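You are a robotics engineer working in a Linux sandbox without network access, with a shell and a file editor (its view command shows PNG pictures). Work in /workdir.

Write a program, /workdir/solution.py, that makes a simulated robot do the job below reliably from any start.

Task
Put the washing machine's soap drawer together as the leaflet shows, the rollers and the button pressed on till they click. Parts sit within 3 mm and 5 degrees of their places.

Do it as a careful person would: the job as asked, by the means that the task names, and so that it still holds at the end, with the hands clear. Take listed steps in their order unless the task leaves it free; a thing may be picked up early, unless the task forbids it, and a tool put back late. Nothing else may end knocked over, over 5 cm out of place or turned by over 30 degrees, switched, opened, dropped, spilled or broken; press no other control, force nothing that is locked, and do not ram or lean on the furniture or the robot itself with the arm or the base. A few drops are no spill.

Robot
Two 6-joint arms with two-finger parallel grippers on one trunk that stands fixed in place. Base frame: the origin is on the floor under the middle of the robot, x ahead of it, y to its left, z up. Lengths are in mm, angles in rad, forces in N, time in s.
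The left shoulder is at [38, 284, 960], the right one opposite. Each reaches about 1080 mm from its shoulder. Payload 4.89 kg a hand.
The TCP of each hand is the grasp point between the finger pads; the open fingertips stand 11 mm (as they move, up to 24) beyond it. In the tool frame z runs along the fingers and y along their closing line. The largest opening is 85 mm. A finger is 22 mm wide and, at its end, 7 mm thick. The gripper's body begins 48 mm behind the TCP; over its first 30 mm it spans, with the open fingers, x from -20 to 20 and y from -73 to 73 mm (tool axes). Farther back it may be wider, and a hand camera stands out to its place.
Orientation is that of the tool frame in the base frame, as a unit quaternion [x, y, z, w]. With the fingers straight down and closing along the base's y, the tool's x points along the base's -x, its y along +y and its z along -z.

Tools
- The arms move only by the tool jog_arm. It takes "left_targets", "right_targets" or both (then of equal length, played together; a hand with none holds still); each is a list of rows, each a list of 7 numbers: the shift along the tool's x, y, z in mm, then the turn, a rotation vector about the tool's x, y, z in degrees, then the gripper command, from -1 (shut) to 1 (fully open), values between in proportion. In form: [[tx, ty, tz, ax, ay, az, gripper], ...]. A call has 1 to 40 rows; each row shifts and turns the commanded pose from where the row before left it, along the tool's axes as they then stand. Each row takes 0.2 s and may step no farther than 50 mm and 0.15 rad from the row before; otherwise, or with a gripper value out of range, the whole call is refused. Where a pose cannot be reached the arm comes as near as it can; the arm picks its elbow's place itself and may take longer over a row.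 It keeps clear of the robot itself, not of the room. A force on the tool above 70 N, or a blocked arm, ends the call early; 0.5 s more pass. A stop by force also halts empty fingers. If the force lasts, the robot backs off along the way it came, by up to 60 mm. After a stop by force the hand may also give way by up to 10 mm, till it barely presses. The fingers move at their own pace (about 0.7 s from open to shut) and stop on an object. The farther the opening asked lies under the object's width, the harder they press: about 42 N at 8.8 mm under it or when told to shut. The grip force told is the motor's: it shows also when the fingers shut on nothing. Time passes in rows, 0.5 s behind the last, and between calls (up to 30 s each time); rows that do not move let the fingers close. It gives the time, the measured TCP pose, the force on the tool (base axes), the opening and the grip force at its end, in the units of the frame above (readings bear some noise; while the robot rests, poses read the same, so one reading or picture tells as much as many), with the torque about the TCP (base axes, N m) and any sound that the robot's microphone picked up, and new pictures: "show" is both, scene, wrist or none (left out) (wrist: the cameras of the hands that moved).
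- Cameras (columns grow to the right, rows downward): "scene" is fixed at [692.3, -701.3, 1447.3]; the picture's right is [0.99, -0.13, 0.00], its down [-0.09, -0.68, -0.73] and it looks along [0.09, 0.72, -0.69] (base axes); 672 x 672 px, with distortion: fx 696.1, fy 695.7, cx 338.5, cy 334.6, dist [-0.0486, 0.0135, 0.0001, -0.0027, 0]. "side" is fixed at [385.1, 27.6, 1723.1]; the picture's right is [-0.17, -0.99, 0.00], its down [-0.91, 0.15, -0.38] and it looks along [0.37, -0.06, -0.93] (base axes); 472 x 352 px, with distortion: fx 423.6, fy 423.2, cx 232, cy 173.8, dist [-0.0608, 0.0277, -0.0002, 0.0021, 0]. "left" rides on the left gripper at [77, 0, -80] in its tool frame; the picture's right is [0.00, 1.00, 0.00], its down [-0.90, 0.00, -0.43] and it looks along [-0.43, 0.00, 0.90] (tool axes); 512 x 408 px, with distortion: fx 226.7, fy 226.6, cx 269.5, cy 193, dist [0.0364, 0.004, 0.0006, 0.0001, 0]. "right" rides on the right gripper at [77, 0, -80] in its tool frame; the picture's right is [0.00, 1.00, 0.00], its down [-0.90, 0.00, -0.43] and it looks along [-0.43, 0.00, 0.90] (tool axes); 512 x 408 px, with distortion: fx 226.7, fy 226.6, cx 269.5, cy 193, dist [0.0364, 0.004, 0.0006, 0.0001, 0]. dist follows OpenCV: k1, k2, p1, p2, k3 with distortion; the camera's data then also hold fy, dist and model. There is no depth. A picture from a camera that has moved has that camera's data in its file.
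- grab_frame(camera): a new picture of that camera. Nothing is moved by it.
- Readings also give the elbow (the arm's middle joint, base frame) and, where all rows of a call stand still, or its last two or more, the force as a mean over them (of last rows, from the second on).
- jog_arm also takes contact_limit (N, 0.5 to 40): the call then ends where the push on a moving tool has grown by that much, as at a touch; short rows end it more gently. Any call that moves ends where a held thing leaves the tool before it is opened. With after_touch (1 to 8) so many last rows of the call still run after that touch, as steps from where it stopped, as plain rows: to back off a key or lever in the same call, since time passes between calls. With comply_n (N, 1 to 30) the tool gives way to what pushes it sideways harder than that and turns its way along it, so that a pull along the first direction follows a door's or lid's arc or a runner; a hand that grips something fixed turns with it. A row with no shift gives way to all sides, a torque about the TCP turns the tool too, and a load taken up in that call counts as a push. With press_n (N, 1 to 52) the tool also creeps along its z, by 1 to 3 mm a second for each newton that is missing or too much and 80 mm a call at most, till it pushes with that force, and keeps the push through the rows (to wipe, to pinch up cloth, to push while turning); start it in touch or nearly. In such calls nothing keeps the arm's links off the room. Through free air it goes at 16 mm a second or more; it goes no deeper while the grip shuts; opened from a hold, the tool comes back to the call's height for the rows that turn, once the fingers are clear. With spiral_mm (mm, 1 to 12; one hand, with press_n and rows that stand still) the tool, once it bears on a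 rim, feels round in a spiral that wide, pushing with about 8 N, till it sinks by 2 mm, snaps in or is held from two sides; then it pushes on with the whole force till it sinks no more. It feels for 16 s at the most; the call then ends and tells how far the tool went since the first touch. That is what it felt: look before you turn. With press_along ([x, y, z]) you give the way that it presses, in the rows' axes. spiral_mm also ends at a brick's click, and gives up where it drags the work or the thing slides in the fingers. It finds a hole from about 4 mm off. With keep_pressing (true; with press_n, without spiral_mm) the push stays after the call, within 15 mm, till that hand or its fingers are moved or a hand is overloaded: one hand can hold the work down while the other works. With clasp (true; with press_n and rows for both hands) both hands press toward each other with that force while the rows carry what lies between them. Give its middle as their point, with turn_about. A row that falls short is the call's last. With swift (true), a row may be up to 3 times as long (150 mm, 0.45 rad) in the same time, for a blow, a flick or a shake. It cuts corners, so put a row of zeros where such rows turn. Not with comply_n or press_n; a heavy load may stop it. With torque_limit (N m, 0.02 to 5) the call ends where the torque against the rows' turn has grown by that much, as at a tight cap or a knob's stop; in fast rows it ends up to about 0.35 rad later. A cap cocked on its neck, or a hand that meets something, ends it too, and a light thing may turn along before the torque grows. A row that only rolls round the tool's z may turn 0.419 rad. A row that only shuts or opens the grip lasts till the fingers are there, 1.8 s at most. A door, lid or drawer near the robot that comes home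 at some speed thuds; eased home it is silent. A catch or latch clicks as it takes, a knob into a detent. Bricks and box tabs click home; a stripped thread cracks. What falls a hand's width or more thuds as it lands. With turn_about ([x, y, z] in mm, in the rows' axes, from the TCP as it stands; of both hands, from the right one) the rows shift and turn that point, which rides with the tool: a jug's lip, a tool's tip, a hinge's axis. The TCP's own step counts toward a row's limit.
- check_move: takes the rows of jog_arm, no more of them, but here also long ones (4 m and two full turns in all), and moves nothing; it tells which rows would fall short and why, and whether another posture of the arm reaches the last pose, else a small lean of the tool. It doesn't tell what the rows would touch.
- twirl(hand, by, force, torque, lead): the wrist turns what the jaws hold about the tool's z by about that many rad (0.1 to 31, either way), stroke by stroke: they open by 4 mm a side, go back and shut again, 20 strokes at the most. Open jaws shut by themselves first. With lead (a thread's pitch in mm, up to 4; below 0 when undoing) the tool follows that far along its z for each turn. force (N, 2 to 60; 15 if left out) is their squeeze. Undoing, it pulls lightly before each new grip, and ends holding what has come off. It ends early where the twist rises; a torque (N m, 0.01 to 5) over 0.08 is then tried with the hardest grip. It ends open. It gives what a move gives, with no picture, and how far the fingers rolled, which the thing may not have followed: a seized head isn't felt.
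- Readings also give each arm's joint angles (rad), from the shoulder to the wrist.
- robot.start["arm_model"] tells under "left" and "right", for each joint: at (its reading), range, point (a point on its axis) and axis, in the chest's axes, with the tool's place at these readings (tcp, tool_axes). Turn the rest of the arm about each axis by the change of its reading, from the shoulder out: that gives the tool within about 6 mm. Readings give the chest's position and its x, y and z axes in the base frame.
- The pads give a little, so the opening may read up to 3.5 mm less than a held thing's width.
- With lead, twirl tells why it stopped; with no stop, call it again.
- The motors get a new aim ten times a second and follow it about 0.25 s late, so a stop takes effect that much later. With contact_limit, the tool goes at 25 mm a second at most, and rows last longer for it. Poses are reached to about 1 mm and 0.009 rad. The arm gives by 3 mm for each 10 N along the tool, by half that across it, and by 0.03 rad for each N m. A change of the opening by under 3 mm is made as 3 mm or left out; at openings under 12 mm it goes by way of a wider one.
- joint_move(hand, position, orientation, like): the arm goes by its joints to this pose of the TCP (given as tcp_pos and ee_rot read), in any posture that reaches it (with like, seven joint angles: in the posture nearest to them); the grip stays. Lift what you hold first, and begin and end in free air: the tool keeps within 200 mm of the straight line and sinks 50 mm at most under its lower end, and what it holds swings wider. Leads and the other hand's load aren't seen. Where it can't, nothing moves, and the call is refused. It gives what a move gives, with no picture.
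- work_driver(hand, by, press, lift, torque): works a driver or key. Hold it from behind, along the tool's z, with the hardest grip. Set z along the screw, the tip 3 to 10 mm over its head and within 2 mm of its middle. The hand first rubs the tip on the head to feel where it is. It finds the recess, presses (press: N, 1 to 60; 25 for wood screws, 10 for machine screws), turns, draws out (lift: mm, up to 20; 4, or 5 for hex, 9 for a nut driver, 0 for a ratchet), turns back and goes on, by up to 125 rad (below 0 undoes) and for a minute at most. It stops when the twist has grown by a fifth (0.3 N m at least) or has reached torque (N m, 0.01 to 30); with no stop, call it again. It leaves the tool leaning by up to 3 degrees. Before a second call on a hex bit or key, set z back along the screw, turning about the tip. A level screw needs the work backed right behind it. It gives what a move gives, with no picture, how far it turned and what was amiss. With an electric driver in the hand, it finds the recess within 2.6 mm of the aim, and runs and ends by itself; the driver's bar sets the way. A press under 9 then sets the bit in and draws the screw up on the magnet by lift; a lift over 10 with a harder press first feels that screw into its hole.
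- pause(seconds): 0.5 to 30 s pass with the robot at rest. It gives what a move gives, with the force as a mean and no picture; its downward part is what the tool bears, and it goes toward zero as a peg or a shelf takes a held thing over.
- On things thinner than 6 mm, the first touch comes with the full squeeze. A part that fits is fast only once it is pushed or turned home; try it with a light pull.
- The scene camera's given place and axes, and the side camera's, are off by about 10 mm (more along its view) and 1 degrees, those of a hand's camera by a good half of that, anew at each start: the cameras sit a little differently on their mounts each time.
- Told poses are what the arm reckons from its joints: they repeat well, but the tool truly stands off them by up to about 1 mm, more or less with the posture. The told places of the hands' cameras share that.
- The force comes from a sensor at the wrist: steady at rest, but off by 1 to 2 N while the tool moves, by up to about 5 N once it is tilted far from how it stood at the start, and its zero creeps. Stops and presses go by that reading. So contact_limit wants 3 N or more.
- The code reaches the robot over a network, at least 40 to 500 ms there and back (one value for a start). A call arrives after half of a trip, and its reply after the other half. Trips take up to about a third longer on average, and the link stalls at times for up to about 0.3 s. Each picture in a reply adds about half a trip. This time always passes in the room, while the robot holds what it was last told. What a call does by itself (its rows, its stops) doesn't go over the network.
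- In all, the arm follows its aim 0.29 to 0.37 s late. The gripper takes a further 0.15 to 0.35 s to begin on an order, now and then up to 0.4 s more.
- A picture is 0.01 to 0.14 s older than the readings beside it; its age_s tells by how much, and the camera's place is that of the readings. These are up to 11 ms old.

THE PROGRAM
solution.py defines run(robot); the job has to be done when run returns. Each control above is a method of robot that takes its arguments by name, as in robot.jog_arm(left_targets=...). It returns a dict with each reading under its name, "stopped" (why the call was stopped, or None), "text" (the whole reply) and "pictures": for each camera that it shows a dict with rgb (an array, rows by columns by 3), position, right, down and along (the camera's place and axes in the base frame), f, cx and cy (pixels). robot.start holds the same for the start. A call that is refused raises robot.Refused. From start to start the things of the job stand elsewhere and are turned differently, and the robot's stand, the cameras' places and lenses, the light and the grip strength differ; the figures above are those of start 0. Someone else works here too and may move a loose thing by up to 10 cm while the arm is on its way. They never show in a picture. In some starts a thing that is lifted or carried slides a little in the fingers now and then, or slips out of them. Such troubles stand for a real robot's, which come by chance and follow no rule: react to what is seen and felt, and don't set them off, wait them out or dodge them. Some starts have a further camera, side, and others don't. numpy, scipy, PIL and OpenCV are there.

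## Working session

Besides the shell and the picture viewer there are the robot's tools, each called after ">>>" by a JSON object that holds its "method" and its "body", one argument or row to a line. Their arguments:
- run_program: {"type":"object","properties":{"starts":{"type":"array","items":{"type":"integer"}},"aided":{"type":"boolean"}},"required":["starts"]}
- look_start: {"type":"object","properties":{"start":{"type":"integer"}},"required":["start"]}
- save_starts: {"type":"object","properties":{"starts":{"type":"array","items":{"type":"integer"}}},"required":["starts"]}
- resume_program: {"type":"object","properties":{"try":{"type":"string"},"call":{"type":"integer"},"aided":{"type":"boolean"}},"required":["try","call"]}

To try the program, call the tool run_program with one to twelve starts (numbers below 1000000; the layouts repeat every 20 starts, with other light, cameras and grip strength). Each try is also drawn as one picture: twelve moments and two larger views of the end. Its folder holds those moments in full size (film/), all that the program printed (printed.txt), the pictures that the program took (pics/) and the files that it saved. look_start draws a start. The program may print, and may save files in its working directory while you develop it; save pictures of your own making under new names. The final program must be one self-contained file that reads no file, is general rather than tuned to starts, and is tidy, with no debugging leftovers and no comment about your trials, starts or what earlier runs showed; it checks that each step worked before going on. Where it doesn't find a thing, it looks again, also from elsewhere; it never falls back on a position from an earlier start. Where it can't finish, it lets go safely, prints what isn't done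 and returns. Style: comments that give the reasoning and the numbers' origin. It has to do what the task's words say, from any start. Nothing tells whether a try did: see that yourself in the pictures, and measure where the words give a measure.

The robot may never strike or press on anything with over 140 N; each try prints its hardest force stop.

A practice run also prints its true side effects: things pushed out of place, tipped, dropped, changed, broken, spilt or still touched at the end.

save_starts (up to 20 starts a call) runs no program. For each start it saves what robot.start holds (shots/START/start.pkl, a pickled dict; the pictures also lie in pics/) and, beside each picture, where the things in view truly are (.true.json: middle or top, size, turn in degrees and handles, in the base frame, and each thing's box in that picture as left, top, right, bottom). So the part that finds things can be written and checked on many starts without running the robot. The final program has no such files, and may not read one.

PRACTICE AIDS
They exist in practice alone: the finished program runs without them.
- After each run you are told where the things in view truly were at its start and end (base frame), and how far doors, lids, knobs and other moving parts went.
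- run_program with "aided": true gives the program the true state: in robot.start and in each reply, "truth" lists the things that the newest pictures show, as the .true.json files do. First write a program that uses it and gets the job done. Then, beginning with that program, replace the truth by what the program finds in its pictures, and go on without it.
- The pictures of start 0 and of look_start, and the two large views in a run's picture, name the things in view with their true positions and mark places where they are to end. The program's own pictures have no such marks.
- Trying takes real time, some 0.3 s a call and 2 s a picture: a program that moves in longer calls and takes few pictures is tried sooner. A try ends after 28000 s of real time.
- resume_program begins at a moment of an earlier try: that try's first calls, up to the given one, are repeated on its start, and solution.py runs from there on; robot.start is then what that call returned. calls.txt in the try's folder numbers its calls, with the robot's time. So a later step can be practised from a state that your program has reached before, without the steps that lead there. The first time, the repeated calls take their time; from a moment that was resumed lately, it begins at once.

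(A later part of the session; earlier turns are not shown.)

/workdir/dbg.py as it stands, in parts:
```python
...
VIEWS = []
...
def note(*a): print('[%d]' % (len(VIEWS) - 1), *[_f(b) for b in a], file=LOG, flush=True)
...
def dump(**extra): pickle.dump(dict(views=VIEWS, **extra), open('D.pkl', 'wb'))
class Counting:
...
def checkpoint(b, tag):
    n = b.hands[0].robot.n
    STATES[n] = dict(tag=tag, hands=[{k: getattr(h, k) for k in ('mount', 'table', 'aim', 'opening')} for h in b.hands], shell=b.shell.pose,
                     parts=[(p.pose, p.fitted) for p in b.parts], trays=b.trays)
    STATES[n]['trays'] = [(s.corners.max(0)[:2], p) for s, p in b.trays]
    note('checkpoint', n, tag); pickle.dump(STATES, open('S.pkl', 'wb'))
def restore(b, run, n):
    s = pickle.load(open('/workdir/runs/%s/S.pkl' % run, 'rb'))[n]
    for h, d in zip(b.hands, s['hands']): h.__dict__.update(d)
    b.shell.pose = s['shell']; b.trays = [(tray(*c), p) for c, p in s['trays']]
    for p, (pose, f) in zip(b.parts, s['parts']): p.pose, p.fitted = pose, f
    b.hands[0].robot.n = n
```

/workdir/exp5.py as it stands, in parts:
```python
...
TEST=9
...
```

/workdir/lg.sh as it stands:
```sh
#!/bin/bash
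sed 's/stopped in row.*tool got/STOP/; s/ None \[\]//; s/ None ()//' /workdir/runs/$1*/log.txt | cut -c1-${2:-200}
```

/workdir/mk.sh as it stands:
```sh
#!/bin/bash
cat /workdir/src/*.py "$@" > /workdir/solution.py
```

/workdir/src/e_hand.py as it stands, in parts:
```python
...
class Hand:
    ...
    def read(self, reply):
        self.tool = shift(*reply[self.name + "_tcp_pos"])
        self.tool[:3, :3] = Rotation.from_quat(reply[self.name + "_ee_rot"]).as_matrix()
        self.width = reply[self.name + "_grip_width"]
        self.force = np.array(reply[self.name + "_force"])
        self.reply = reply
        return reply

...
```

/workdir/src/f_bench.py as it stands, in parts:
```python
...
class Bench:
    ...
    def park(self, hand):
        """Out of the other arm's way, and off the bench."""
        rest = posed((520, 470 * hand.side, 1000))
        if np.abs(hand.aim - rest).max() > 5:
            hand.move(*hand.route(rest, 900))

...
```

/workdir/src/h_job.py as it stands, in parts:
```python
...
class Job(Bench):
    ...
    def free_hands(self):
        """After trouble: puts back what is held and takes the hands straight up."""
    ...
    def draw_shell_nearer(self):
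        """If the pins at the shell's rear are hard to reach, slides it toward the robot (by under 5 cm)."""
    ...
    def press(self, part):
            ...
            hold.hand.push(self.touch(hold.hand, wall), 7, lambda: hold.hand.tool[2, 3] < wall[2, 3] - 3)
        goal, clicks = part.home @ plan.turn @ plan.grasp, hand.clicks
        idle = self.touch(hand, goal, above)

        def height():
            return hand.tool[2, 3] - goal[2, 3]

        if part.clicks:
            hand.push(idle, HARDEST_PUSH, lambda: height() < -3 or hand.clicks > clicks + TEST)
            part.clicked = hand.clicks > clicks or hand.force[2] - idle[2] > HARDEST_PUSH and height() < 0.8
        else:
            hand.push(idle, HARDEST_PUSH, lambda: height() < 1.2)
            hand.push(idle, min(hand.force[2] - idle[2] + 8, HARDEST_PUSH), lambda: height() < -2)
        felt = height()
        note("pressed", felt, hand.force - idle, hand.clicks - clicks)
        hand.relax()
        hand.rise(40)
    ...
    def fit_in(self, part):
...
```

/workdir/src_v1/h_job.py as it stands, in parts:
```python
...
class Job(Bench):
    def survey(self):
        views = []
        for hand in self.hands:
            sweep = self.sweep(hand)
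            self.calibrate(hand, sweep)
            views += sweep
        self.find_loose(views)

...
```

```bash
cd /workdir && cat runs/013_start12/printed.txt | head -20; ./lg.sh 013 170 | head -150
```

```text
[-1] checkpoint 260 left roller
[-1] ===== left roller left 4.60 <-9.3 0.0 30.8 yaw 0.0 lean [  0. -24.]>
[0] confirm 0.81 0.81 88 <701.05 -301.09 743.59 yaw -1.85 rv [-0. -0.]>
[1] confirm 0.76 0.78 81 <701.23 -301.49 743.40 yaw -2.70 rv [-0. -0.]>
[1] gripped 17.80 [-0.3 -0.9  1.8] [-0.1  -0.31 -0.03  0.08  0.12  0.1 ]
[2] held 0.87 55 [-0.2   0.38  0.2   0.03 -0.03 -0.01] 17.80
[2] seat 0.60 0 (0 0)
[3] held 0.89 54 [-0.21 -0.15  0.02 -0.02  0.02  0.01] 17.80
[3] shell 0.96 476 [-0.2   0.3  -0.78 -0.14 -0.01 -0.02]
[4] held 0.76 54 [-0.12 -0.01 -0.02  0.   -0.15 -0.  ] 17.80
[4] shell 0.88 335 [ 0.3  -0.46  0.14  0.01  0.01  0.15]
[4] lowered True <0.49 0.88 9.92 yaw 0.01 rv [-0.04  0.1 ]> [ 0.7 -0.2  0.6] STOP
[4]    push <823.6 118.4 802.5 yaw -90.0 lean [-23.6   0.1]> [ 0.7 -0.2  0.6] 0 17.80
[4]    push <823.6 118.4 802.4 yaw -90.2 lean [-23.8   0.2]> [-0.9  0.   6. ] 0 17.80
[4]    push <823.7 118.5 802.3 yaw -90.1 lean [-23.9   0.1]> [-1.8 -0.3  9.8] 0 17.80
[4] pushed False <0.57 0.98 9.78 yaw -0.07 rv [-0.03 -0.23]>
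[4] seat 0.51 0 (0 0)
[5] held 0.88 56 [-0.07 -0.12 -0.04  0.   -0.17 -0.  ] 17.80
[5] shell 0.93 476 [-0.11  0.16 -0.06 -0.01 -0.01 -0.1 ]
[6] held 0.79 56 [-0.09 -0.07  0.02 -0.02 -0.19  0.01] 17.80
[6] shell 0.80 334 [ 0.26 -0.26 -0.07  0.01  0.   -0.  ]
[6] lowered True <0.31 0.12 1.56 yaw 0.00 rv [0.24 0.17]> [-0.5 -0.4  1.4] STOP
[6]    push <823.2 118.3 794.0 yaw -90.2 lean [-23.2  -0.1]> [-0.5 -0.4  1.4] 0 17.80
[6]    push <823.4 118.3 793.9 yaw -90.2 lean [-23.4  -0.2]> [-1.4 -0.3  5.7] 0 17.80
[6] pushed True <0.44 0.37 1.50 yaw -0.06 rv [ 0.33 -0.08]>
[8] shell 0.89 1149 [-0.26  0.73  0.05 -0.    0.03  0.  ]
[8] inspect 0.74 0.89 174 [ 0.02  0.29  2.04 -0.56 -0.01 -0.33]
[9] shell 0.91 340 [-0.14 -0.31 -0.04 -0.01 -0.07 -0.12]
[9] touch right <659.3 -58.5 803.3 yaw -0.2 lean [-0. -0.]> 0.57
[9]    push <658.0 -58.1 803.9 yaw 0.2 lean [ 0.1 -0.1]> [ 0.1 -0.2  0.9] 0 0.00
[9]    push <658.0 -58.1 803.8 yaw 0.2 lean [ 0.1 -0.1]> [-0.9 -0.6  4.3] 0 0.00
[9]    push <658.1 -58.1 803.8 yaw 0.2 lean [ 0.1 -0.1]> [-2.3 -1.6 10.9] 0 0.00
[9] touch left <823.0 109.3 800.3 yaw -0.2 lean [-0. -0.]> 1.87
[9]    push <823.1 108.5 802.2 yaw -0.3 lean [-0.1  0.2]> [-0.2  0.5  1.1] 0 0.00
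[9]    push <823.0 108.7 802.0 yaw -0.3 lean [-0.2  0.1]> [-0.3 -1.1  5.6] 0 0.00
[9]    push <823.4 108.5 801.8 yaw -0.3 lean [-0.1  0.1]> [-1.3  0.5  9. ] 0 0.00
[9]    push <823.3 108.7 801.3 yaw -0.3 lean [-0.2  0.1]> [-2.1 -0.6 12.7] 0 0.00
[9]    push <823.2 108.3 800.3 yaw -0.3 lean [-0.2  0. ]> [-3.  -0.7 16.4] 1 0.00
[9]    push <823.3 108.3 800.3 yaw -0.3 lean [-0.2  0. ]> [-4.  -0.4 20.3] 1 0.00
[9]    push <823.3 108.3 800.2 yaw -0.3 lean [-0.2 -0.2]> [-2.9  0.6 25.5] 1 0.00
[9]    push <823.4 108.3 800.1 yaw -0.3 lean [-0.2 -0.2]> [-3.7  1.  29. ] 1 0.00
[9]    push <823.4 108.3 800.0 yaw -0.3 lean [-0.2 -0.5]> [-2.4  1.6 32.4] 1 0.00
[9]    push <823.5 108.4 800.0 yaw -0.3 lean [-0.3 -0.5]> [-3.1  0.4 37.5] 1 0.00
[9]    push <823.5 108.4 799.9 yaw -0.5 lean [-0.3 -0.6]> [-3.9  0.5 41.1] 1 0.00
[9]    push <823.5 108.4 799.9 yaw -0.5 lean [-0.3 -0.7]> [-3.6  1.7 46.2] 1 0.00
[9]    push <823.6 108.3 799.8 yaw -0.3 lean [-0.3 -0.8]> [-4.6  1.8 49.7] 1 0.00
[9]    push <823.5 108.6 799.9 yaw -0.3 lean [-0.3 -0.9]> [-5.   0.4 55. ] 1 0.00
[9]    push <823.5 108.6 799.9 yaw -0.3 lean [-0.3 -1. ]> [-3.4  0.8 58. ] 1 0.00
[9] pressed -0.43 [-3.4  0.8 58. ] 1
[11] shell 0.89 786 [ 1.23  0.4  -0.33  0.02 -0.01 -0.03]
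[11] inspect 0.85 0.80 159 [-0.17 -0.04  1.    0.33 -1.92  0.09]
[11] checkpoint 313 right roller
[11] ===== right roller right 1.78 <-0.0 0.0 28.4 yaw 0.0 lean [ 0. -0.]>
[12] confirm 0.89 0.89 76 <685.13 -182.13 744.54 yaw -1.68 rv [-0. -0.]>
[13] confirm 0.98 0.98 90 <684.74 -181.94 745.09 yaw -1.99 rv [ 0. -0.]>
[13] gripped 17.80 [ 0.4 -0.2  0.8] [ 0.19  0.05  1.72 -0.34 -0.03  0.  ]
[14] held 0.92 65 [ 0.11  0.36  0.2  -0.   -0.45 -0.  ] 17.80
[14] seat 0.91 0 (0 0)
[15] held 0.86 65 [-0.08 -0.02 -0.63 -0.   -0.36 -0.  ] 17.80
[15] shell 0.89 416 [-0.02 -0.24  1.3   0.01  0.02  0.05]
[16] held 0.85 65 [-0.05  0.01 -0.04 -0.03 -0.23 -0.  ] 17.80
[16] shell 0.97 173 [ 0.05  0.14 -0.22 -0.03 -0.01 -0.16]
[16] lowered True <-0.26 -0.63 2.19 yaw -0.28 rv [0.12 0.31]> [-1.1  0.5  1.2] STOP
[16]    push <824.3 -74.2 794.3 yaw 89.4 lean [-1.4  0.1]> [-1.1  0.5  1.2] 0 17.80
[16]    push <823.9 -74.3 794.2 yaw 89.4 lean [-1.3 -0.2]> [-0.5  1.1  4.4] 0 17.80
[16]    push <824.2 -74.2 794.1 yaw 89.4 lean [-1.3 -0.2]> [-2.3  0.4  8.8] 0 17.80
[16] pushed True <-0.22 -0.66 1.99 yaw -0.27 rv [-0.13  0.23]>
[18] shell 0.87 972 [ 0.12 -0.52  0.52 -0.   -0.04  0.2 ]
[18] inspect 0.93 0.93 155 [ 0.    0.07  2.42  1.43  1.8  -0.01]
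[19] shell 0.89 291 [-0.02  0.58 -0.41  0.    0.02  0.03]
[19] touch left <661.1 94.7 804.2 yaw -0.1 lean [ 0. -0.]> -0.67
[19]    push <660.6 95.9 803.5 yaw -0.1 lean [0.3 0.1]> [0.  0.1 0.3] 1 0.00
[19]    push <660.6 95.9 803.4 yaw -0.1 lean [ 0.3 -0. ]> [-1.   0.4  4. ] 1 0.00
[19]    push <660.6 95.9 803.3 yaw -0.1 lean [ 0.3 -0. ]> [-3.   1.3 10.5] 1 0.00
[19] touch right <823.7 -74.2 801.2 yaw -0.1 lean [ 0. -0.]> 1.48
[19]    push <824.0 -74.2 802.7 yaw 0.2 lean [0.2 0. ]> [-0.2 -0.2  0.6] 0 0.00
[19]    push <824.1 -74.1 802.5 yaw 0.2 lean [0.2 0. ]> [-1.5 -0.5  5.7] 0 0.00
[19]    push <823.9 -74.2 802.3 yaw 0.2 lean [ 0.2 -0.2]> [0.3 0.4 9.2] 0 0.00
[19]    push <824.1 -74.1 802.2 yaw 0.2 lean [ 0.2 -0.1]> [-2.9 -0.9 12.7] 0 0.00
[19]    push <824.2 -74.1 801.8 yaw 0.2 lean [ 0.3 -0.3]> [-1.6 -0.7 18.2] 0 0.00
[19]    push <824.3 -74.1 801.7 yaw 0.2 lean [ 0.3 -0.3]> [-2.8 -1.  21.9] 0 0.00
[19]    push <824.1 -74.0 801.5 yaw 0.2 lean [ 0.3 -0.6]> [-1.3 -0.5 25.3] 0 0.00
[19]    push <824.0 -74.4 800.6 yaw 0.2 lean [ 0.3 -0.6]> [-3.1 -1.2 29.4] 1 0.00
[19]    push <824.0 -74.4 800.5 yaw 0.2 lean [ 0.3 -0.6]> [-3.3 -0.5 32.6] 1 0.00
[19]    push <824.2 -74.4 800.5 yaw 0.2 lean [ 0.3 -0.6]> [-4.8 -1.1 37.8] 1 0.00
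[19]    push <824.2 -74.4 800.4 yaw 0.2 lean [ 0.5 -0.8]> [-3.6 -0.5 41. ] 1 0.00
[19]    push <824.2 -74.4 800.3 yaw 0.2 lean [ 0.5 -0.9]> [-4.5 -1.2 46.5] 1 0.00
[19]    push <824.2 -74.4 800.3 yaw 0.2 lean [ 0.5 -1.1]> [-3.3 -0.8 49.8] 1 0.00
[19]    push <824.3 -74.4 800.2 yaw 0.2 lean [ 0.5 -1.1]> [-4.5 -1.2 54.8] 1 0.00
[19]    push <824.2 -74.4 800.2 yaw 0.2 lean [ 0.6 -1.3]> [-2.9 -0.3 58.1] 1 0.00
[19] pressed -1.02 [-2.9 -0.3 58.1] 1
[21] shell 0.86 695 [ 0.66 -0.12 -0.38 -0.01  0.03  0.34]
[21] inspect 0.92 0.75 154 [-0.17 -0.19  0.4  -0.75 -1.28  0.14]
[21] checkpoint 359 button
[21] ===== button right 1.62 <-0.0 0.0 28.3 yaw 0.0 lean [ 0. -0.]>
[22] confirm 0.76 0.76 72 <694.94 -241.04 746.48 yaw 1.39 rv [ 1.29 -7.13]>
[23] confirm 0.87 0.97 92 <693.05 -241.42 745.30 yaw -0.06 rv [ 0.22 -1.48]>
[23] gripped 21.70 [-0.3 -0.3  0.5] [ 0.26  0.54  0.93  0.11 -0.13  0.08]
[24] held 0.95 65 [ 0.14  0.36 -0.08  0.06  0.23 -0.  ] 21.70
[24] seat 0.52 0 (0 0)
[25] held 0.92 65 [-0.24 -0.09  0.34  0.01  0.5  -0.  ] 21.70
[25] shell 0.90 369 [ 0.28  0.51  0.22  0.01 -0.01 -0.41]
[26] held 0.94 65 [ 0.11  0.1   0.12  0.06  0.18 -0.  ] 21.70
[26] shell 0.95 264 [-0.18 -0.15  0.03  0.01 -0.01  0.2 ]
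[26] lowered True <0.11 0.42 1.25 yaw 0.02 rv [0.08 0.04]> [-0.4 -0.1  0.9] STOP
[26]    push <821.8 18.2 807.3 yaw 0.0 lean [ 0.2 -1. ]> [-0.4 -0.1  0.9] 1 21.70
[26]    push <821.9 18.2 807.2 yaw -0.0 lean [ 0.2 -1.1]> [-0.9 -0.2  3.3] 1 21.70
[26]    push <821.8 18.2 807.2 yaw 0.0 lean [ 0.3 -1.3]> [-0.4 -0.3  7.8] 1 21.70
[26]    push <821.8 18.2 807.1 yaw 0.0 lean [ 0.3 -1.3]> [-0.8 -0.6 11.1] 1 21.70
[26]    push <822.0 18.3 807.0 yaw -0.0 lean [ 0.3 -1.4]> [-1.4 -1.1 16.5] 1 21.70
[26] pushed True <0.49 0.58 0.95 yaw 0.02 rv [ 0.2 -0.3]>
[28] shell 0.91 650 [-0.15  0.21 -0.04 -0.02 -0.    0.06]
[28] inspect 0.83 0.60 168 [-0.75 -0.12  2.86  0.21 -0.82  0.22]
[29] shell 0.93 383 [-0.46 -0.29 -0.73 -0.01  0.02  0.04]
[29] touch left <821.1 18.3 815.3 yaw -14.9 lean [-0. -0.]> 1.90
[29]    push <821.2 17.5 817.2 yaw -14.9 lean [-0.  -0.2]> [0.3 0.2 1.2] 1 0.00
[29]    push <821.4 17.4 817.1 yaw -14.9 lean [-0.  -0.2]> [0.  0.3 3.8] 1 0.00
[29]    push <821.7 17.3 817.0 yaw -14.9 lean [-0.2 -0.4]> [-0.8  0.6  9.1] 1 0.00
[29]    push <821.9 17.5 816.8 yaw -14.9 lean [-0.3 -0.4]> [-1.  -0.2 12.3] 1 0.00
[29]    push <821.8 17.6 816.7 yaw -14.8 lean [-0.3 -0.7]> [-0.5  0.3 17.1] 1 0.00
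[29]    push <821.8 17.5 816.6 yaw -14.8 lean [-0.2 -0.7]> [-1.2  0.9 20.7] 1 0.00
[29]    push <821.5 17.8 815.6 yaw -14.8 lean [-0.2 -0.6]> [-2.5  1.2 23.4] 2 0.00
[29]    push <821.5 17.8 815.6 yaw -14.8 lean [-0.2 -0.7]> [-3.   1.2 27.9] 2 0.00
[29]    push <821.6 17.7 815.5 yaw -14.8 lean [-0.2 -0.7]> [-3.9  1.6 31.5] 2 0.00
[29]    push <821.7 17.7 815.5 yaw -14.9 lean [-0.3 -0.9]> [-4.4  0.3 36.2] 2 0.00
[29]    push <821.6 17.7 815.5 yaw -14.9 lean [-0.4 -1. ]> [-3.   1.  39.1] 2 0.00
[29]    push <821.7 17.7 815.4 yaw -14.9 lean [-0.4 -1.1]> [-4.   1.5 44.5] 2 0.00
[29]    push <821.8 17.6 815.4 yaw -14.9 lean [-0.4 -1.1]> [-5.   2.  48.1] 2 0.00
[29]    push <821.7 17.7 815.4 yaw -14.9 lean [-0.4 -1.3]> [-1.9  0.3 52.2] 2 0.00
[29]    push <821.7 17.7 815.3 yaw -14.9 lean [-0.4 -1.3]> [-2.8  0.8 55.9] 2 0.00
[29] pressed 0.00 [-2.8  0.8 55.9] 1
[31] shell 0.95 705 [ 0.97  0.16  0.15 -0.04  0.03 -0.16]
[31] inspect 0.84 0.59 170 [ 0.19 -0.2   0.34  0.37 -0.69  0.12]
[31] checkpoint 401 panel
[31] ===== panel right 1.74 <-4.5 -0.0 78.5 yaw 90.0 lean [ 0. -0.]>
[32] confirm 0.79 0.98 144 <820.35 -223.44 743.65 yaw 7.62 rv [ 0.01 -0.01]>
[33] confirm 0.76 0.95 175 <820.27 -223.30 744.78 yaw 7.64 rv [ 0.02 -0.  ]>
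[33] gripped 11.90 [ 0.5 -0.5  0.7] [-0.42  0.65 -0.06 -0.17 -0.18  0.07]
[34] held 0.85 103 [ 0.2   0.14 -0.16  0.06 -0.29  0.06] 11.90
[34] seat 0.27 0 (0 0)
[35] held 0.72 103 [-0.1   0.04 -0.56 -0.03 -0.74 -0.02] 11.90
[35] shell 0.85 422 [ 0.57 -0.28  0.6   0.07 -0.04  0.11]
[36] held 0.77 100 [-0.38 -0.01  0.45 -0.02  0.76  0.02] 11.90
[36] shell 0.78 306 [-0.16  0.29  0.1  -0.01 -0.01  0.05]
[36] lowered False <0.44 0.66 0.59 yaw 0.03 rv [0.29 0.02]> [-0.6  1.3  2.6] None
[36]    push <614.3 19.0 819.2 yaw 90.2 lean [-0.2 -0. ]> [-0.6  1.3  2.6] 1 11.90
[36]    push <614.3 19.1 819.2 yaw 90.2 lean [-0.2 -0. ]> [-2.7 -0.8 11.9] 1 11.90
[36]    push <614.3 19.1 819.2 yaw 90.2 lean [-0.2 -0.1]> [-1.9  2.  14. ] 1 11.90
[36]    push <614.3 19.1 819.2 yaw 90.2 lean [-0.2 -0.2]> [-2.5 -1.2 20.2] 1 11.90
[36] pushed True <0.66 0.76 0.60 yaw 0.03 rv [ 0.29 -0.15]>
```

View /workdir/runs/013_start12/film.png

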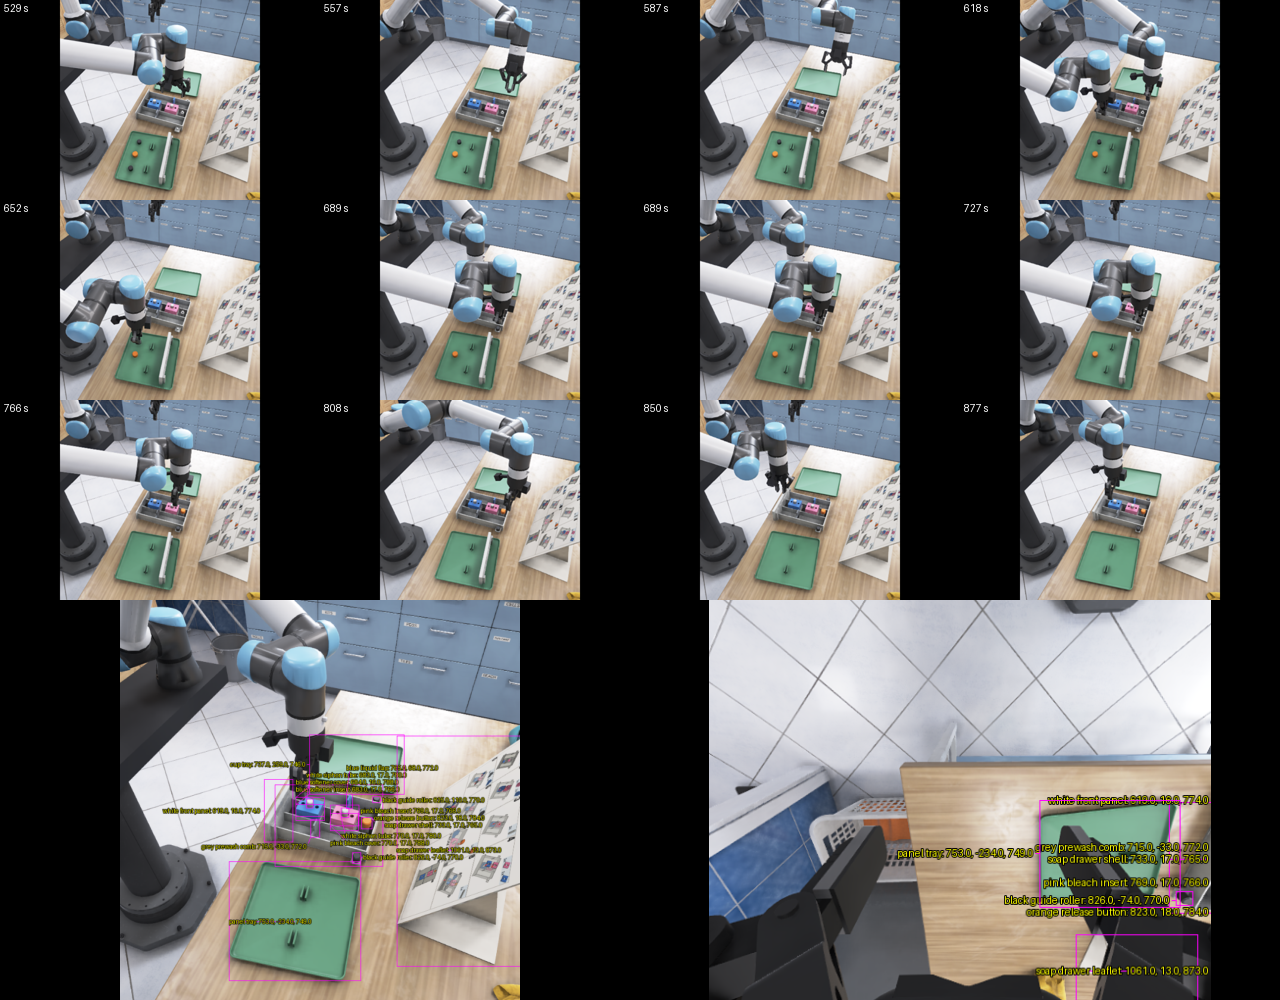

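```bash
cd /workdir && python - <<'E'
import re
p='src/h_job.py'
s=open(p).read()
s=s.replace("clicks + TEST","clicks")
open(p,'w').write(s)
E
cat > exp6.py <<'E'
RESUME=None
def run(robot):
    b=Job(Counting(robot));s0=None;t0=time.time()
    try:
        if RESUME: restore(b,*RESUME)
        else:
            b.survey();s0=b.shell.pose
            checkpoint(b,'draw')
            try: b.draw_shell_nearer()
            except Trouble as e: note('TROUBLE draw',e);print('draw',e)
        for p in b.parts:
            if p.fitted: continue
            checkpoint(b,p.name)
            b.fit_in(p)
        checkpoint(b,'end')
    except Trouble as e: print('TROUBLE',e)
    finally:
        dump(mounts={h.name:h.mount for h in b.hands},shell=b.shell.pose,shell0=s0)
    b.free_hands()
    for h in b.hands: b.park(h)
    print('real',round(time.time()-t0),'cpu',round(time.process_time()),'views',len(VIEWS))
E
./mk.sh dbg.py exp6.py && python -c "import solution" && rm -f log.txt
```

```text
(no output)
```

>>> {"method": "run_program", "body": {
  "starts": [109,104,118,103]
}}

```text
start 109: the program ran to its end; ended at 828 s after 352 calls; force stops 0; side effects: none; picture: runs/014_start109/film.png
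truly, at the start (base frame, mm): soap drawer shell middle [853.0, -31.0, 765.0], turned -95.0 degrees; blue softener insert middle [894.0, 166.0, 766.0], turned -97.0 degrees; white siphon tube middle [737.0, 185.0, 774.0], turned -97.0 degrees; blue softener cover middle [806.0, 177.0, 750.0], turned -97.0 degrees; pink bleach insert middle [887.0, 263.0, 766.0], turned -115.0 degrees; white siphon tube middle [747.0, 274.0, 774.0], turned -97.0 degrees; pink bleach cover middle [830.0, 348.0, 749.0], turned -78.0 degrees; blue liquid flap middle [878.0, -330.0, 772.0], turned -88.0 degrees; grey prewash comb middle [874.0, -230.0, 772.0], turned -88.0 degrees; white front panel middle [945.0, -277.0, 778.0], turned -88.0 degrees; black guide roller middle [814.0, -222.0, 751.0], turned -88.0 degrees; black guide roller middle [819.0, -342.0, 751.0], turned -88.0 degrees; orange release button middle [816.0, -282.0, 752.0], turned -88.0 degrees
truly, at the end (base frame, mm): soap drawer shell middle [817.0, -34.0, 765.0], turned -94.0 degrees; blue softener insert middle [768.0, -31.0, 766.0], turned -94.0 degrees; white siphon tube middle [768.0, -30.0, 780.0], turned -113.0 degrees; blue softener cover middle [768.0, -30.0, 789.0], turned -94.0 degrees; pink bleach insert middle [853.0, -37.0, 766.0], turned -94.0 degrees; white siphon tube middle [854.0, -37.0, 780.0], turned -113.0 degrees; pink bleach cover middle [854.0, -37.0, 789.0], turned -94.0 degrees; blue liquid flap middle [852.0, 14.0, 772.0], turned 86.0 degrees; grey prewash comb middle [796.0, -83.0, 772.0], turned -94.0 degrees; white front panel middle [704.0, -27.0, 774.0], turned -94.0 degrees; black guide roller middle [916.0, 52.0, 770.0], turned -138.0 degrees; black guide roller middle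 [904.0, -132.0, 770.0], turned -2.0 degrees; orange release button middle [907.0, -40.0, 784.0], turned -79.0 degrees
blue insert: the left hand did not get there: stopped in row 4 (left hand): the held thing left the tool; the commanded pose is now the measured one
real 1343 cpu 90 views 124

start 104: the program ran to its end; ended at 644 s after 312 calls; force stops 0; side effects: none; picture: runs/014_start104/film.png
truly, at the start (base frame, mm): soap drawer shell middle [749.0, 64.0, 765.0], turned 80.0 degrees; blue softener insert middle [874.0, 265.0, 766.0], turned -90.0 degrees; white siphon tube middle [716.0, 265.0, 774.0], turned -90.0 degrees; blue softener cover middle [786.0, 265.0, 750.0], turned -90.0 degrees; pink bleach insert middle [789.0, 463.0, 762.0], turned 123.0 degrees; white siphon tube middle [716.0, 355.0, 774.0], turned -90.0 degrees; pink bleach cover middle [786.0, 355.0, 750.0], turned -90.0 degrees; blue liquid flap middle [800.0, -230.0, 772.0], turned -90.0 degrees; grey prewash comb middle [800.0, -130.0, 772.0], turned -90.0 degrees; white front panel middle [869.0, -180.0, 778.0], turned -90.0 degrees; black guide roller middle [740.0, -120.0, 751.0], turned -90.0 degrees; black guide roller middle [740.0, -240.0, 751.0], turned -90.0 degrees; orange release button middle [740.0, -180.0, 752.0], turned -90.0 degrees; panel tray middle [800.0, -180.0, 749.0], turned -90.0 degrees; cup tray middle [800.0, 310.0, 746.0], turned -90.0 degrees
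truly, at the end (base frame, mm): soap drawer shell middle [749.0, 65.0, 765.0], turned 80.0 degrees; blue softener insert middle [799.0, 56.0, 766.0], turned -100.0 degrees; white siphon tube middle [800.0, 56.0, 780.0], turned -91.0 degrees; blue softener cover middle [800.0, 57.0, 788.0], turned -100.0 degrees; pink bleach insert middle [715.0, 71.0, 766.0], turned 80.0 degrees; white siphon tube middle [715.0, 71.0, 780.0], turned -119.0 degrees; pink bleach cover middle [715.0, 71.0, 788.0], turned -100.0 degrees; blue liquid flap middle [709.0, 21.0, 772.0], turned -100.0 degrees; grey prewash comb middle [776.0, 111.0, 772.0], turned -100.0 degrees; white front panel middle [861.0, 45.0, 774.0], turned 80.0 degrees; black guide roller middle [642.0, -9.0, 770.0], turned -25.0 degrees; black guide roller middle [674.0, 172.0, 770.0], turned -6.0 degrees; orange release button middle [661.0, 81.0, 784.0], turned -117.0 degrees; cup tray middle [800.0, 310.0, 746.0], turned -90.0 degrees
real 1087 cpu 77 views 116

start 118: the program ran to its end; ended at 683 s after 377 calls; force stops 0; side effects: none; picture: runs/014_start118/film.png
truly, at the start (base frame, mm): soap drawer shell middle [838.0, -26.0, 765.0], turned -96.0 degrees; blue softener insert middle [924.0, 165.0, 766.0], turned -90.0 degrees; white siphon tube middle [766.0, 165.0, 774.0], turned -90.0 degrees; blue softener cover middle [836.0, 165.0, 750.0], turned -90.0 degrees; pink bleach insert middle [867.0, 255.0, 766.0], turned -118.0 degrees; white siphon tube middle [766.0, 255.0, 774.0], turned -90.0 degrees; pink bleach cover middle [861.0, 382.0, 747.0], turned 109.0 degrees; blue liquid flap middle [825.0, -327.0, 772.0], turned -88.0 degrees; grey prewash comb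 middle [821.0, -227.0, 772.0], turned -88.0 degrees; white front panel middle [891.0, -274.0, 778.0], turned -88.0 degrees; black guide roller middle [760.0, -220.0, 751.0], turned -88.0 degrees; black guide roller middle [765.0, -340.0, 751.0], turned -88.0 degrees; orange release button middle [763.0, -280.0, 752.0], turned -88.0 degrees; panel tray middle [823.0, -277.0, 749.0], turned -88.0 degrees; cup tray middle [850.0, 210.0, 746.0], turned -90.0 degrees
truly, at the end (base frame, mm): soap drawer shell middle [802.0, -23.0, 765.0], turned -95.0 degrees; blue softener insert middle [753.0, -20.0, 766.0], turned -95.0 degrees; white siphon tube middle [754.0, -20.0, 780.0], turned -96.0 degrees; blue softener cover middle [753.0, -20.0, 789.0], turned -96.0 degrees; pink bleach insert middle [839.0, -27.0, 766.0], turned -95.0 degrees; white siphon tube middle [839.0, -27.0, 780.0], turned -108.0 degrees; pink bleach cover middle [839.0, -27.0, 789.0], turned 85.0 degrees; blue liquid flap middle [839.0, 24.0, 772.0], turned 85.0 degrees; grey prewash comb middle [780.0, -72.0, 772.0], turned -95.0 degrees; white front panel middle [688.0, -13.0, 774.0], turned -95.0 degrees; black guide roller middle [887.0, -123.0, 770.0], turned -3.0 degrees; black guide roller middle [903.0, 60.0, 770.0], turned -138.0 degrees; orange release button middle [892.0, -31.0, 784.0], turned -77.0 degrees; panel tray middle [823.0, -277.0, 749.0], turned -88.0 degrees
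real 1192 cpu 90 views 123

start 103: the program ran to its end; ended at 484 s after 120 calls; force stops 0; side effects: none; picture: runs/014_start103/film.png
truly, at the start (base frame, mm): soap drawer shell middle [797.0, 29.0, 765.0], turned -88.0 degrees; blue softener insert middle [824.0, 215.0, 766.0], turned -90.0 degrees; white siphon tube middle [666.0, 215.0, 774.0], turned -90.0 degrees; blue softener cover middle [736.0, 215.0, 750.0], turned -90.0 degrees; pink bleach insert middle [768.0, 295.0, 766.0], turned 170.0 degrees; white siphon tube middle [666.0, 305.0, 774.0], turned -90.0 degrees; pink bleach cover middle [768.0, 423.0, 747.0], turned -65.0 degrees; blue liquid flap middle [780.0, -281.0, 772.0], turned -79.0 degrees; grey prewash comb middle [761.0, -182.0, 772.0], turned -79.0 degrees; white front panel middle [838.0, -219.0, 778.0], turned -79.0 degrees; black guide roller middle [700.0, -184.0, 751.0], turned -79.0 degrees; black guide roller middle [723.0, -302.0, 751.0], turned -79.0 degrees; orange release button middle [711.0, -243.0, 752.0], turned -79.0 degrees; panel tray middle [770.0, -231.0, 749.0], turned -79.0 degrees; cup tray middle [750.0, 260.0, 746.0], turned -90.0 degrees
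truly, at the end (base frame, mm): soap drawer shell middle [758.0, 265.0, 798.0], turned -11.0 degrees; blue softener insert middle [831.0, 211.0, 766.0], turned -91.0 degrees; white siphon tube middle [662.0, 215.0, 775.0], turned -90.0 degrees; blue softener cover middle [749.0, 216.0, 750.0], turned -101.0 degrees; pink bleach insert middle [759.0, 298.0, 811.0], turned 169.0 degrees; white siphon tube middle [666.0, 304.0, 774.0], turned -90.0 degrees; pink bleach cover middle [768.0, 423.0, 747.0], turned -65.0 degrees; blue liquid flap middle [780.0, -281.0, 772.0], turned -79.0 degrees; grey prewash comb middle [761.0, -182.0, 772.0], turned -79.0 degrees; white front panel middle [838.0, -219.0, 778.0], turned -79.0 degrees; black guide roller middle [700.0, -184.0, 751.0], turned -79.0 degrees; black guide roller middle [723.0, -302.0, 751.0], turned -79.0 degrees; orange release button middle [711.0, -243.0, 752.0], turned -79.0 degrees; cup tray middle [750.0, 259.0, 746.0], turned -90.0 degrees; panel tray middle [770.0, -231.0, 749.0], turned -79.0 degrees
pink insert: the shell was not found
pink insert: it was not found
pink insert: it was not found
pink insert: it was not found
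pink insert: it was not found
pink insert: it was not found
TROUBLE gave up on the pink insert
real 838 cpu 251 views 92
```

```bash
cd /workdir && cat runs/014_start103/log.txt | sed 's/stopped in row.*tool got/STOP/' | cut -c1-220 | head -80
```

```text
[12] calib left [0.29 0.53 0.09 0.18 0.31 0.18 0.13 0.09 0.32] <797.72 29.02 739.92 yaw 2.42 rv [0. 0.]> <0.47 -7.23 1.19 yaw -0.22 rv [-0.17 -0.4 ]>
[25] calib right [0.11 0.18 0.08 0.31 0.2  0.39 0.16 0.18 0.24] <797.94 29.03 739.89 yaw 2.37 rv [0. 0.]> <8.42 -1.91 -7.52 yaw 0.26 rv [-0.49 -0.14]>
[25] find pink insert ((0.91 0.91 0.96 1748 <768.30 295.04 744.44 yaw 80.42 rv [ 0.02 -0.  ]>) (0.37 0.40 0.79 1623 <769.94 304.24 744.20 yaw 80.55 rv [-0.   -0.01]>))
[25] find blue insert ((0.87 0.87 0.97 1959 <824.52 215.10 744.23 yaw 0.22 rv [ 0.01 -0.01]>) (0.37 0.39 0.88 1871 <816.62 215.07 744.37 yaw 0.53 rv [0.01 0.  ]>))
[25] find panel ((0.74 0.89 0.96 797 <838.17 -218.16 744.29 yaw 10.82 rv [ 0.   -0.02]>) (0.47 0.58 0.94 1364 <829.38 -219.75 744.19 yaw -169.15 rv [ 0.01 -0.01]>))
[25] find flap ((0.79 0.79 0.71 643 <780.55 -280.60 743.51 yaw 10.98 rv [-0.   -0.01]>) (0.38 0.46 0.46 547 <778.65 -271.37 739.27 yaw 7.92 rv [-0.  0.]>))
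[25] find pink cover ((0.77 0.77 0.94 685 <767.75 422.90 740.30 yaw 25.70 rv [ 0. -0.]>) (0.39 0.42 0.72 668 <755.51 416.97 740.70 yaw 25.52 rv [-0.  0.]>))
[25] find blue cover ((0.84 0.84 0.97 917 <736.53 215.07 743.83 yaw 0.06 rv [-0. -0.]>) (0.39 0.43 0.74 890 <722.99 215.25 743.93 yaw 0.12 rv [-0.  0.]>))
[25] find button ((0.76 0.76 0.91 419 <712.15 -242.42 744.05 yaw 0.39 rv [0. 0.]>) (0.22 0.26 0.50 435 <709.08 -233.21 737.63 yaw 0.18 rv [-0. -0.]>))
[25] find comb ((0.80 0.83 0.79 790 <761.61 -182.33 743.85 yaw 10.56 rv [-0.01 -0.  ]>) (0.46 0.55 0.70 211 <567.26 283.66 744.97 yaw -0.04 rv [ 3.61 -2.32]>))
[25] find tube in the pink insert ((0.63 0.74 0.99 349 <666.28 305.31 744.43 yaw 1.77 rv [-0. -0.]>) (0.60 0.72 0.99 382 <666.34 215.32 744.43 yaw 0.52 rv [-0.  0.]>))
[25] find tube in the blue insert ((0.60 0.72 0.99 382 <666.34 215.32 744.43 yaw 0.52 rv [-0.  0.]>) (0.24 0.41 0.98 570 <961.16 47.45 742.14 yaw 1.05 rv [-0.  0.]>))
[25] find left roller ((0.80 0.80 0.98 434 <700.83 -183.65 743.57 yaw 0.54 rv [-0. -0.]>) (0.78 0.78 0.96 439 <723.41 -301.70 743.38 yaw 0.68 rv [-0. -0.]>))
[25] find right roller ((0.78 0.78 0.96 439 <723.41 -301.70 743.38 yaw 0.68 rv [-0. -0.]>) (0.39 0.44 0.56 416 <946.48 66.77 746.90 yaw -0.57 rv [ 0. -0.]>))
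[25] checkpoint 28 draw
[25] reach (2.72 3.95 2.86)
[25] checkpoint 28 pink insert
[25] ===== pink insert left 1.16 <-0.0 0.0 47.7 yaw -90.0 lean [-0. -0.]>
[26] confirm 0.96 0.96 266 <768.36 294.75 744.00 yaw 80.43 rv [ 0.01 -0.01]>
[27] confirm 0.98 0.98 328 <768.47 294.89 744.14 yaw 80.38 rv [ 0.02 -0.03]>
[27] gripped 56.00 [ 0.3 -0.5  0.8] [ 0.35  0.05  0.08 -0.15 -0.17 -0.25]
[28] held 0.95 297 [-0.14  0.02  0.32 -0.11 -0.39  0.01] 56.00
[28] seat 0.47 0 (0 0)
[29] held 0.89 296 [-0.12 -0.01  0.17  0.01  0.28 -0.05] 56.00
[29] shell 0.77 702 [-0.21  0.08 -0.11  0.01 -0.03  0.05]
[30] held 0.89 296 [-0.14 -0.17 -0.6  -0.05  0.06 -0.07] 56.00
[30] shell 0.81 572 [-0.21 -0.1  -0.03  0.   -0.02  0.01]
[30] lowered True <0.21 -0.28 20.84 yaw 0.19 rv [ 0.13 -0.09]> [-0.3  0.4  1.9] STOP
[30]    push <833.8 30.2 812.3 yaw -87.5 lean [ 0. -0.]> [-0.3  0.4  1.9] 0 56.00
[30]    push <833.8 30.2 812.3 yaw -87.5 lean [ 0. -0.]> [-1.2  0.5  4.4] 0 56.00
[30]    push <833.8 30.2 812.3 yaw -87.5 lean [ 0. -0.]> [-2.7  1.2 10. ] 0 56.00
[30] pushed False <0.21 -0.28 20.84 yaw 0.19 rv [ 0.13 -0.09]>
[30] seat 0.44 0 (0 0)
[31] held 0.73 295 [ 0.28 -0.12  0.35 -0.01  0.35 -0.04] 56.00
[31] shell 0.17 685 [-0.55  0.13  0.19 -0.01  0.05 -0.57]
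[34] find shell ()
[37] find shell ()
[37] TROUBLE pink insert the shell was not found
[38] held 0.69 301 [-0.09  0.25 -1.78  1.37 -1.65 -0.18] 56.80
[41] look for pink insert ((0.35 0.45 0.94 734 <776.67 309.51 743.44 yaw 82.53 rv [ 6.72 -2.29]>) (0.32 0.37 0.65 576 <764.18 255.70 729.29 yaw 171.95 rv [-7.53 -3.63]>))
[51] find pink insert ((0.29 0.35 0.61 1677 <779.71 325.61 743.47 yaw 177.64 rv [ 2.54 -9.59]>) (0.24 0.29 0.58 1613 <774.67 308.67 740.52 yaw 169.23 rv [ 0.   -0.01]>))
[51] find blue insert ((0.24 0.33 0.40 1853 <749.61 214.71 747.74 yaw 80.75 rv [-1.31 -4.66]>) (0.23 0.29 0.43 1863 <751.13 213.45 741.85 yaw 84.53 rv [10.46 -4.41]>))
[51] find panel ((0.67 0.83 0.95 896 <838.24 -218.19 744.35 yaw 10.76 rv [-0.01 -0.  ]>) (0.49 0.61 0.85 914 <836.24 -209.24 745.03 yaw 10.77 rv [-0.   -0.01]>))
[51] find flap ((0.86 0.86 0.76 644 <780.53 -280.62 743.80 yaw 10.92 rv [-0.   -0.01]>) (0.46 0.47 0.63 647 <778.28 -269.03 743.78 yaw 9.92 rv [-0.  0.]>))
[51] find pink cover ((0.57 0.58 0.60 711 <767.54 422.89 740.54 yaw 25.62 rv [ 0. -0.]>) (0.31 0.35 0.53 736 <775.73 420.08 740.53 yaw 115.62 rv [-0.  0.]>))
[51] find blue cover ((0.20 0.36 0.32 934 <762.53 206.11 743.34 yaw 169.06 rv [-1.69 11.01]>) (0.20 0.32 0.36 838 <766.10 217.18 743.76 yaw 169.91 rv [-0. -0.]>))
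[51] find button ((0.77 0.77 0.87 463 <712.20 -242.24 744.25 yaw -0.30 rv [-0.  0.]>) (0.14 0.28 0.30 441 <704.29 -225.23 740.27 yaw -0.37 rv [21.41  6.6 ]>))
[51] find comb ((0.83 0.85 0.82 681 <761.65 -182.38 743.33 yaw 10.75 rv [-0. -0.]>) (0.47 0.57 0.78 319 <567.65 -162.78 743.92 yaw 0.21 rv [ 2.48 -1.92]>))
[51] find tube in the pink insert ((0.59 0.75 0.90 423 <666.35 304.71 744.27 yaw 3.48 rv [0. 0.]>) (0.44 0.68 0.92 509 <666.52 214.76 745.49 yaw 1.81 rv [-1.88 -7.12]>))
[51] find tube in the blue insert ((0.44 0.68 0.92 509 <666.52 214.76 745.49 yaw 1.81 rv [-1.88 -7.12]>) (0.28 0.37 0.61 480 <777.72 367.13 739.66 yaw 0.64 rv [0. 0.]>))
[51] find left roller ((0.77 0.77 0.97 439 <700.87 -183.72 743.77 yaw 0.98 rv [-0. -0.]>) (0.75 0.76 0.96 430 <723.39 -301.69 743.39 yaw -0.57 rv [-0. -0.]>))
[51] find right roller ((0.75 0.76 0.96 430 <723.39 -301.69 743.39 yaw -0.57 rv [-0. -0.]>) (0.30 0.34 0.62 409 <667.14 163.05 744.71 yaw 0.23 rv [0. 0.]>))
[51] TROUBLE pink insert it was not found
[61] find pink insert ((0.32 0.33 0.54 1437 <769.00 423.43 748.49 yaw 26.64 rv [ 5.45 -0.34]>) (0.23 0.28 0.54 1677 <770.12 301.72 744.16 yaw 178.92 rv [-0.    0.01]>))
[61] find blue insert ((0.20 0.30 0.38 1837 <746.60 213.47 746.01 yaw 80.14 rv [0.01 0.02]>) (0.20 0.28 0.38 1804 <761.43 209.95 739.66 yaw 167.10 rv [-0.01 -0.01]>))
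[61] find panel ((0.78 0.92 0.94 751 <838.23 -218.18 744.25 yaw 10.85 rv [ 0.02 -0.01]>) (0.66 0.78 0.86 747 <836.58 -210.70 744.63 yaw 10.82 rv [ 0.   -0.02]>))
[61] find flap ((0.83 0.83 0.75 724 <780.49 -280.60 743.46 yaw 10.57 rv [-0. -0.]>) (0.47 0.49 0.56 685 <781.74 -291.58 740.41 yaw 10.94 rv [-0.    0.01]>))
[61] find pink cover ((0.72 0.74 0.80 731 <767.70 422.99 740.31 yaw 25.75 rv [ 0. -0.]>) (0.37 0.42 0.60 719 <755.23 417.01 740.44 yaw 25.60 rv [0. 0.]>))
[61] find blue cover ((0.20 0.28 0.41 947 <756.61 202.28 748.57 yaw 86.17 rv [ 0.46 13.19]>) (0.19 0.28 0.39 875 <769.02 201.69 743.92 yaw 90.20 rv [ 0. -0.]>))
[61] find button ((0.74 0.74 0.88 415 <712.15 -242.30 743.95 yaw 1.29 rv [ 0. -0.]>) (0.00 0.33 0.00 423 <789.98 359.40 744.05 yaw -0.35 rv [-0. -0.]>))
[61] find comb ((0.71 0.75 0.79 827 <761.55 -182.30 743.96 yaw 10.51 rv [-0.01  0.  ]>) (0.45 0.54 0.53 209 <567.46 422.92 739.51 yaw -0.05 rv [ 6.58 -2.05]>))
[61] find tube in the pink insert ((0.55 0.72 0.98 342 <666.44 305.04 744.39 yaw 0.75 rv [ 0. -0.]>) (0.47 0.70 0.97 389 <666.44 215.01 745.63 yaw -0.23 rv [-2.06 -7.31]>))
[61] find tube in the blue insert ((0.47 0.70 0.97 389 <666.44 215.01 745.63 yaw -0.23 rv [-2.06 -7.31]>) (0.27 0.37 0.74 476 <772.26 348.41 745.71 yaw 0.28 rv [-6.86  2.28]>))
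[61] find left roller ((0.80 0.80 0.96 439 <723.34 -301.64 743.41 yaw 1.90 rv [-0. -0.]>) (0.79 0.79 0.95 390 <700.78 -183.55 743.84 yaw -0.56 rv [-0. -0.]>))
[61] find right roller ((0.79 0.79 0.95 390 <700.78 -183.55 743.84 yaw -0.56 rv [-0. -0.]>) (0.24 0.30 0.53 306 <697.59 296.86 744.88 yaw -0.25 rv [0. 0.]>))
[61] TROUBLE pink insert it was not found
[71] find pink insert ((0.26 0.29 0.57 1677 <771.48 310.97 743.82 yaw 161.91 rv [0.   0.01]>) (0.24 0.28 0.56 1692 <771.83 300.55 742.15 yaw 156.58 rv [-0.01  0.  ]>))
[71] find blue insert ((0.19 0.31 0.34 1779 <742.72 209.18 745.89 yaw 80.74 rv [-4.68  4.75]>) (0.19 0.29 0.35 1914 <747.62 219.67 746.21 yaw 79.82 rv [-0.    0.02]>))
[71] find panel ((0.77 0.90 0.93 796 <838.19 -218.21 744.33 yaw 10.84 rv [ 0.01 -0.01]>) (0.49 0.59 0.91 1365 <829.40 -219.83 744.18 yaw -169.12 rv [ 0.01 -0.01]>))
[71] find flap ((0.81 0.81 0.70 644 <780.51 -280.58 743.41 yaw 10.94 rv [-0.   -0.01]>) (0.39 0.47 0.47 580 <778.60 -270.54 739.17 yaw 8.04 rv [-0.  0.]>))
[71] find pink cover ((0.69 0.69 0.72 685 <767.72 422.93 740.55 yaw 25.54 rv [0. 0.]>) (0.35 0.39 0.53 668 <755.34 416.84 740.49 yaw 25.82 rv [0. 0.]>))
[71] find blue cover ((0.25 0.32 0.44 897 <761.71 211.14 750.21 yaw 69.27 rv [-3.17  3.98]>) (0.20 0.33 0.35 900 <766.02 221.08 742.87 yaw 170.73 rv [0. 0.]>))
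[71] find button ((0.75 0.75 0.91 420 <712.10 -242.38 743.92 yaw -0.14 rv [ 0. -0.]>) (0.32 0.33 0.73 439 <715.22 -237.89 732.45 yaw -0.03 rv [  6.17 -10.81]>))
[71] find comb ((0.79 0.82 0.79 788 <761.57 -182.37 743.96 yaw 10.53 rv [-0.  0.]>) (0.49 0.55 0.55 211 <567.59 293.17 738.83 yaw -0.03 rv [-4.34 -2.21]>))
[71] find tube in the pink insert ((0.58 0.74 0.98 349 <666.52 304.86 744.58 yaw 0.03 rv [ 0. -0.]>) (0.47 0.70 0.91 394 <666.53 214.69 745.35 yaw -0.68 rv [-2.08 -7.12]>))
[71] find tube in the blue insert ((0.47 0.70 0.91 394 <666.53 214.69 745.35 yaw -0.68 rv [-2.08 -7.12]>) (0.34 0.47 0.86 531 <776.92 356.68 754.02 yaw -1.05 rv [ 3.15 -6.66]>))
[71] find left roller ((0.79 0.79 0.96 434 <700.82 -183.67 743.63 yaw 0.36 rv [-0. -0.]>) (0.77 0.78 0.95 439 <723.40 -301.74 743.36 yaw 0.75 rv [-0. -0.]>))
[71] find right roller ((0.77 0.78 0.95 439 <723.40 -301.74 743.36 yaw 0.75 rv [-0. -0.]>) (0.27 0.36 0.46 345 <670.32 157.94 744.44 yaw 0.51 rv [-0.  0.]>))
[71] TROUBLE pink insert it was not found
[81] find pink insert ((0.29 0.34 0.63 1683 <778.93 324.50 745.30 yaw 178.11 rv [ 2.99 -8.74]>) (0.28 0.34 0.45 1205 <769.41 423.12 750.60 yaw 23.81 rv [-3.67 -4.33]>))
```

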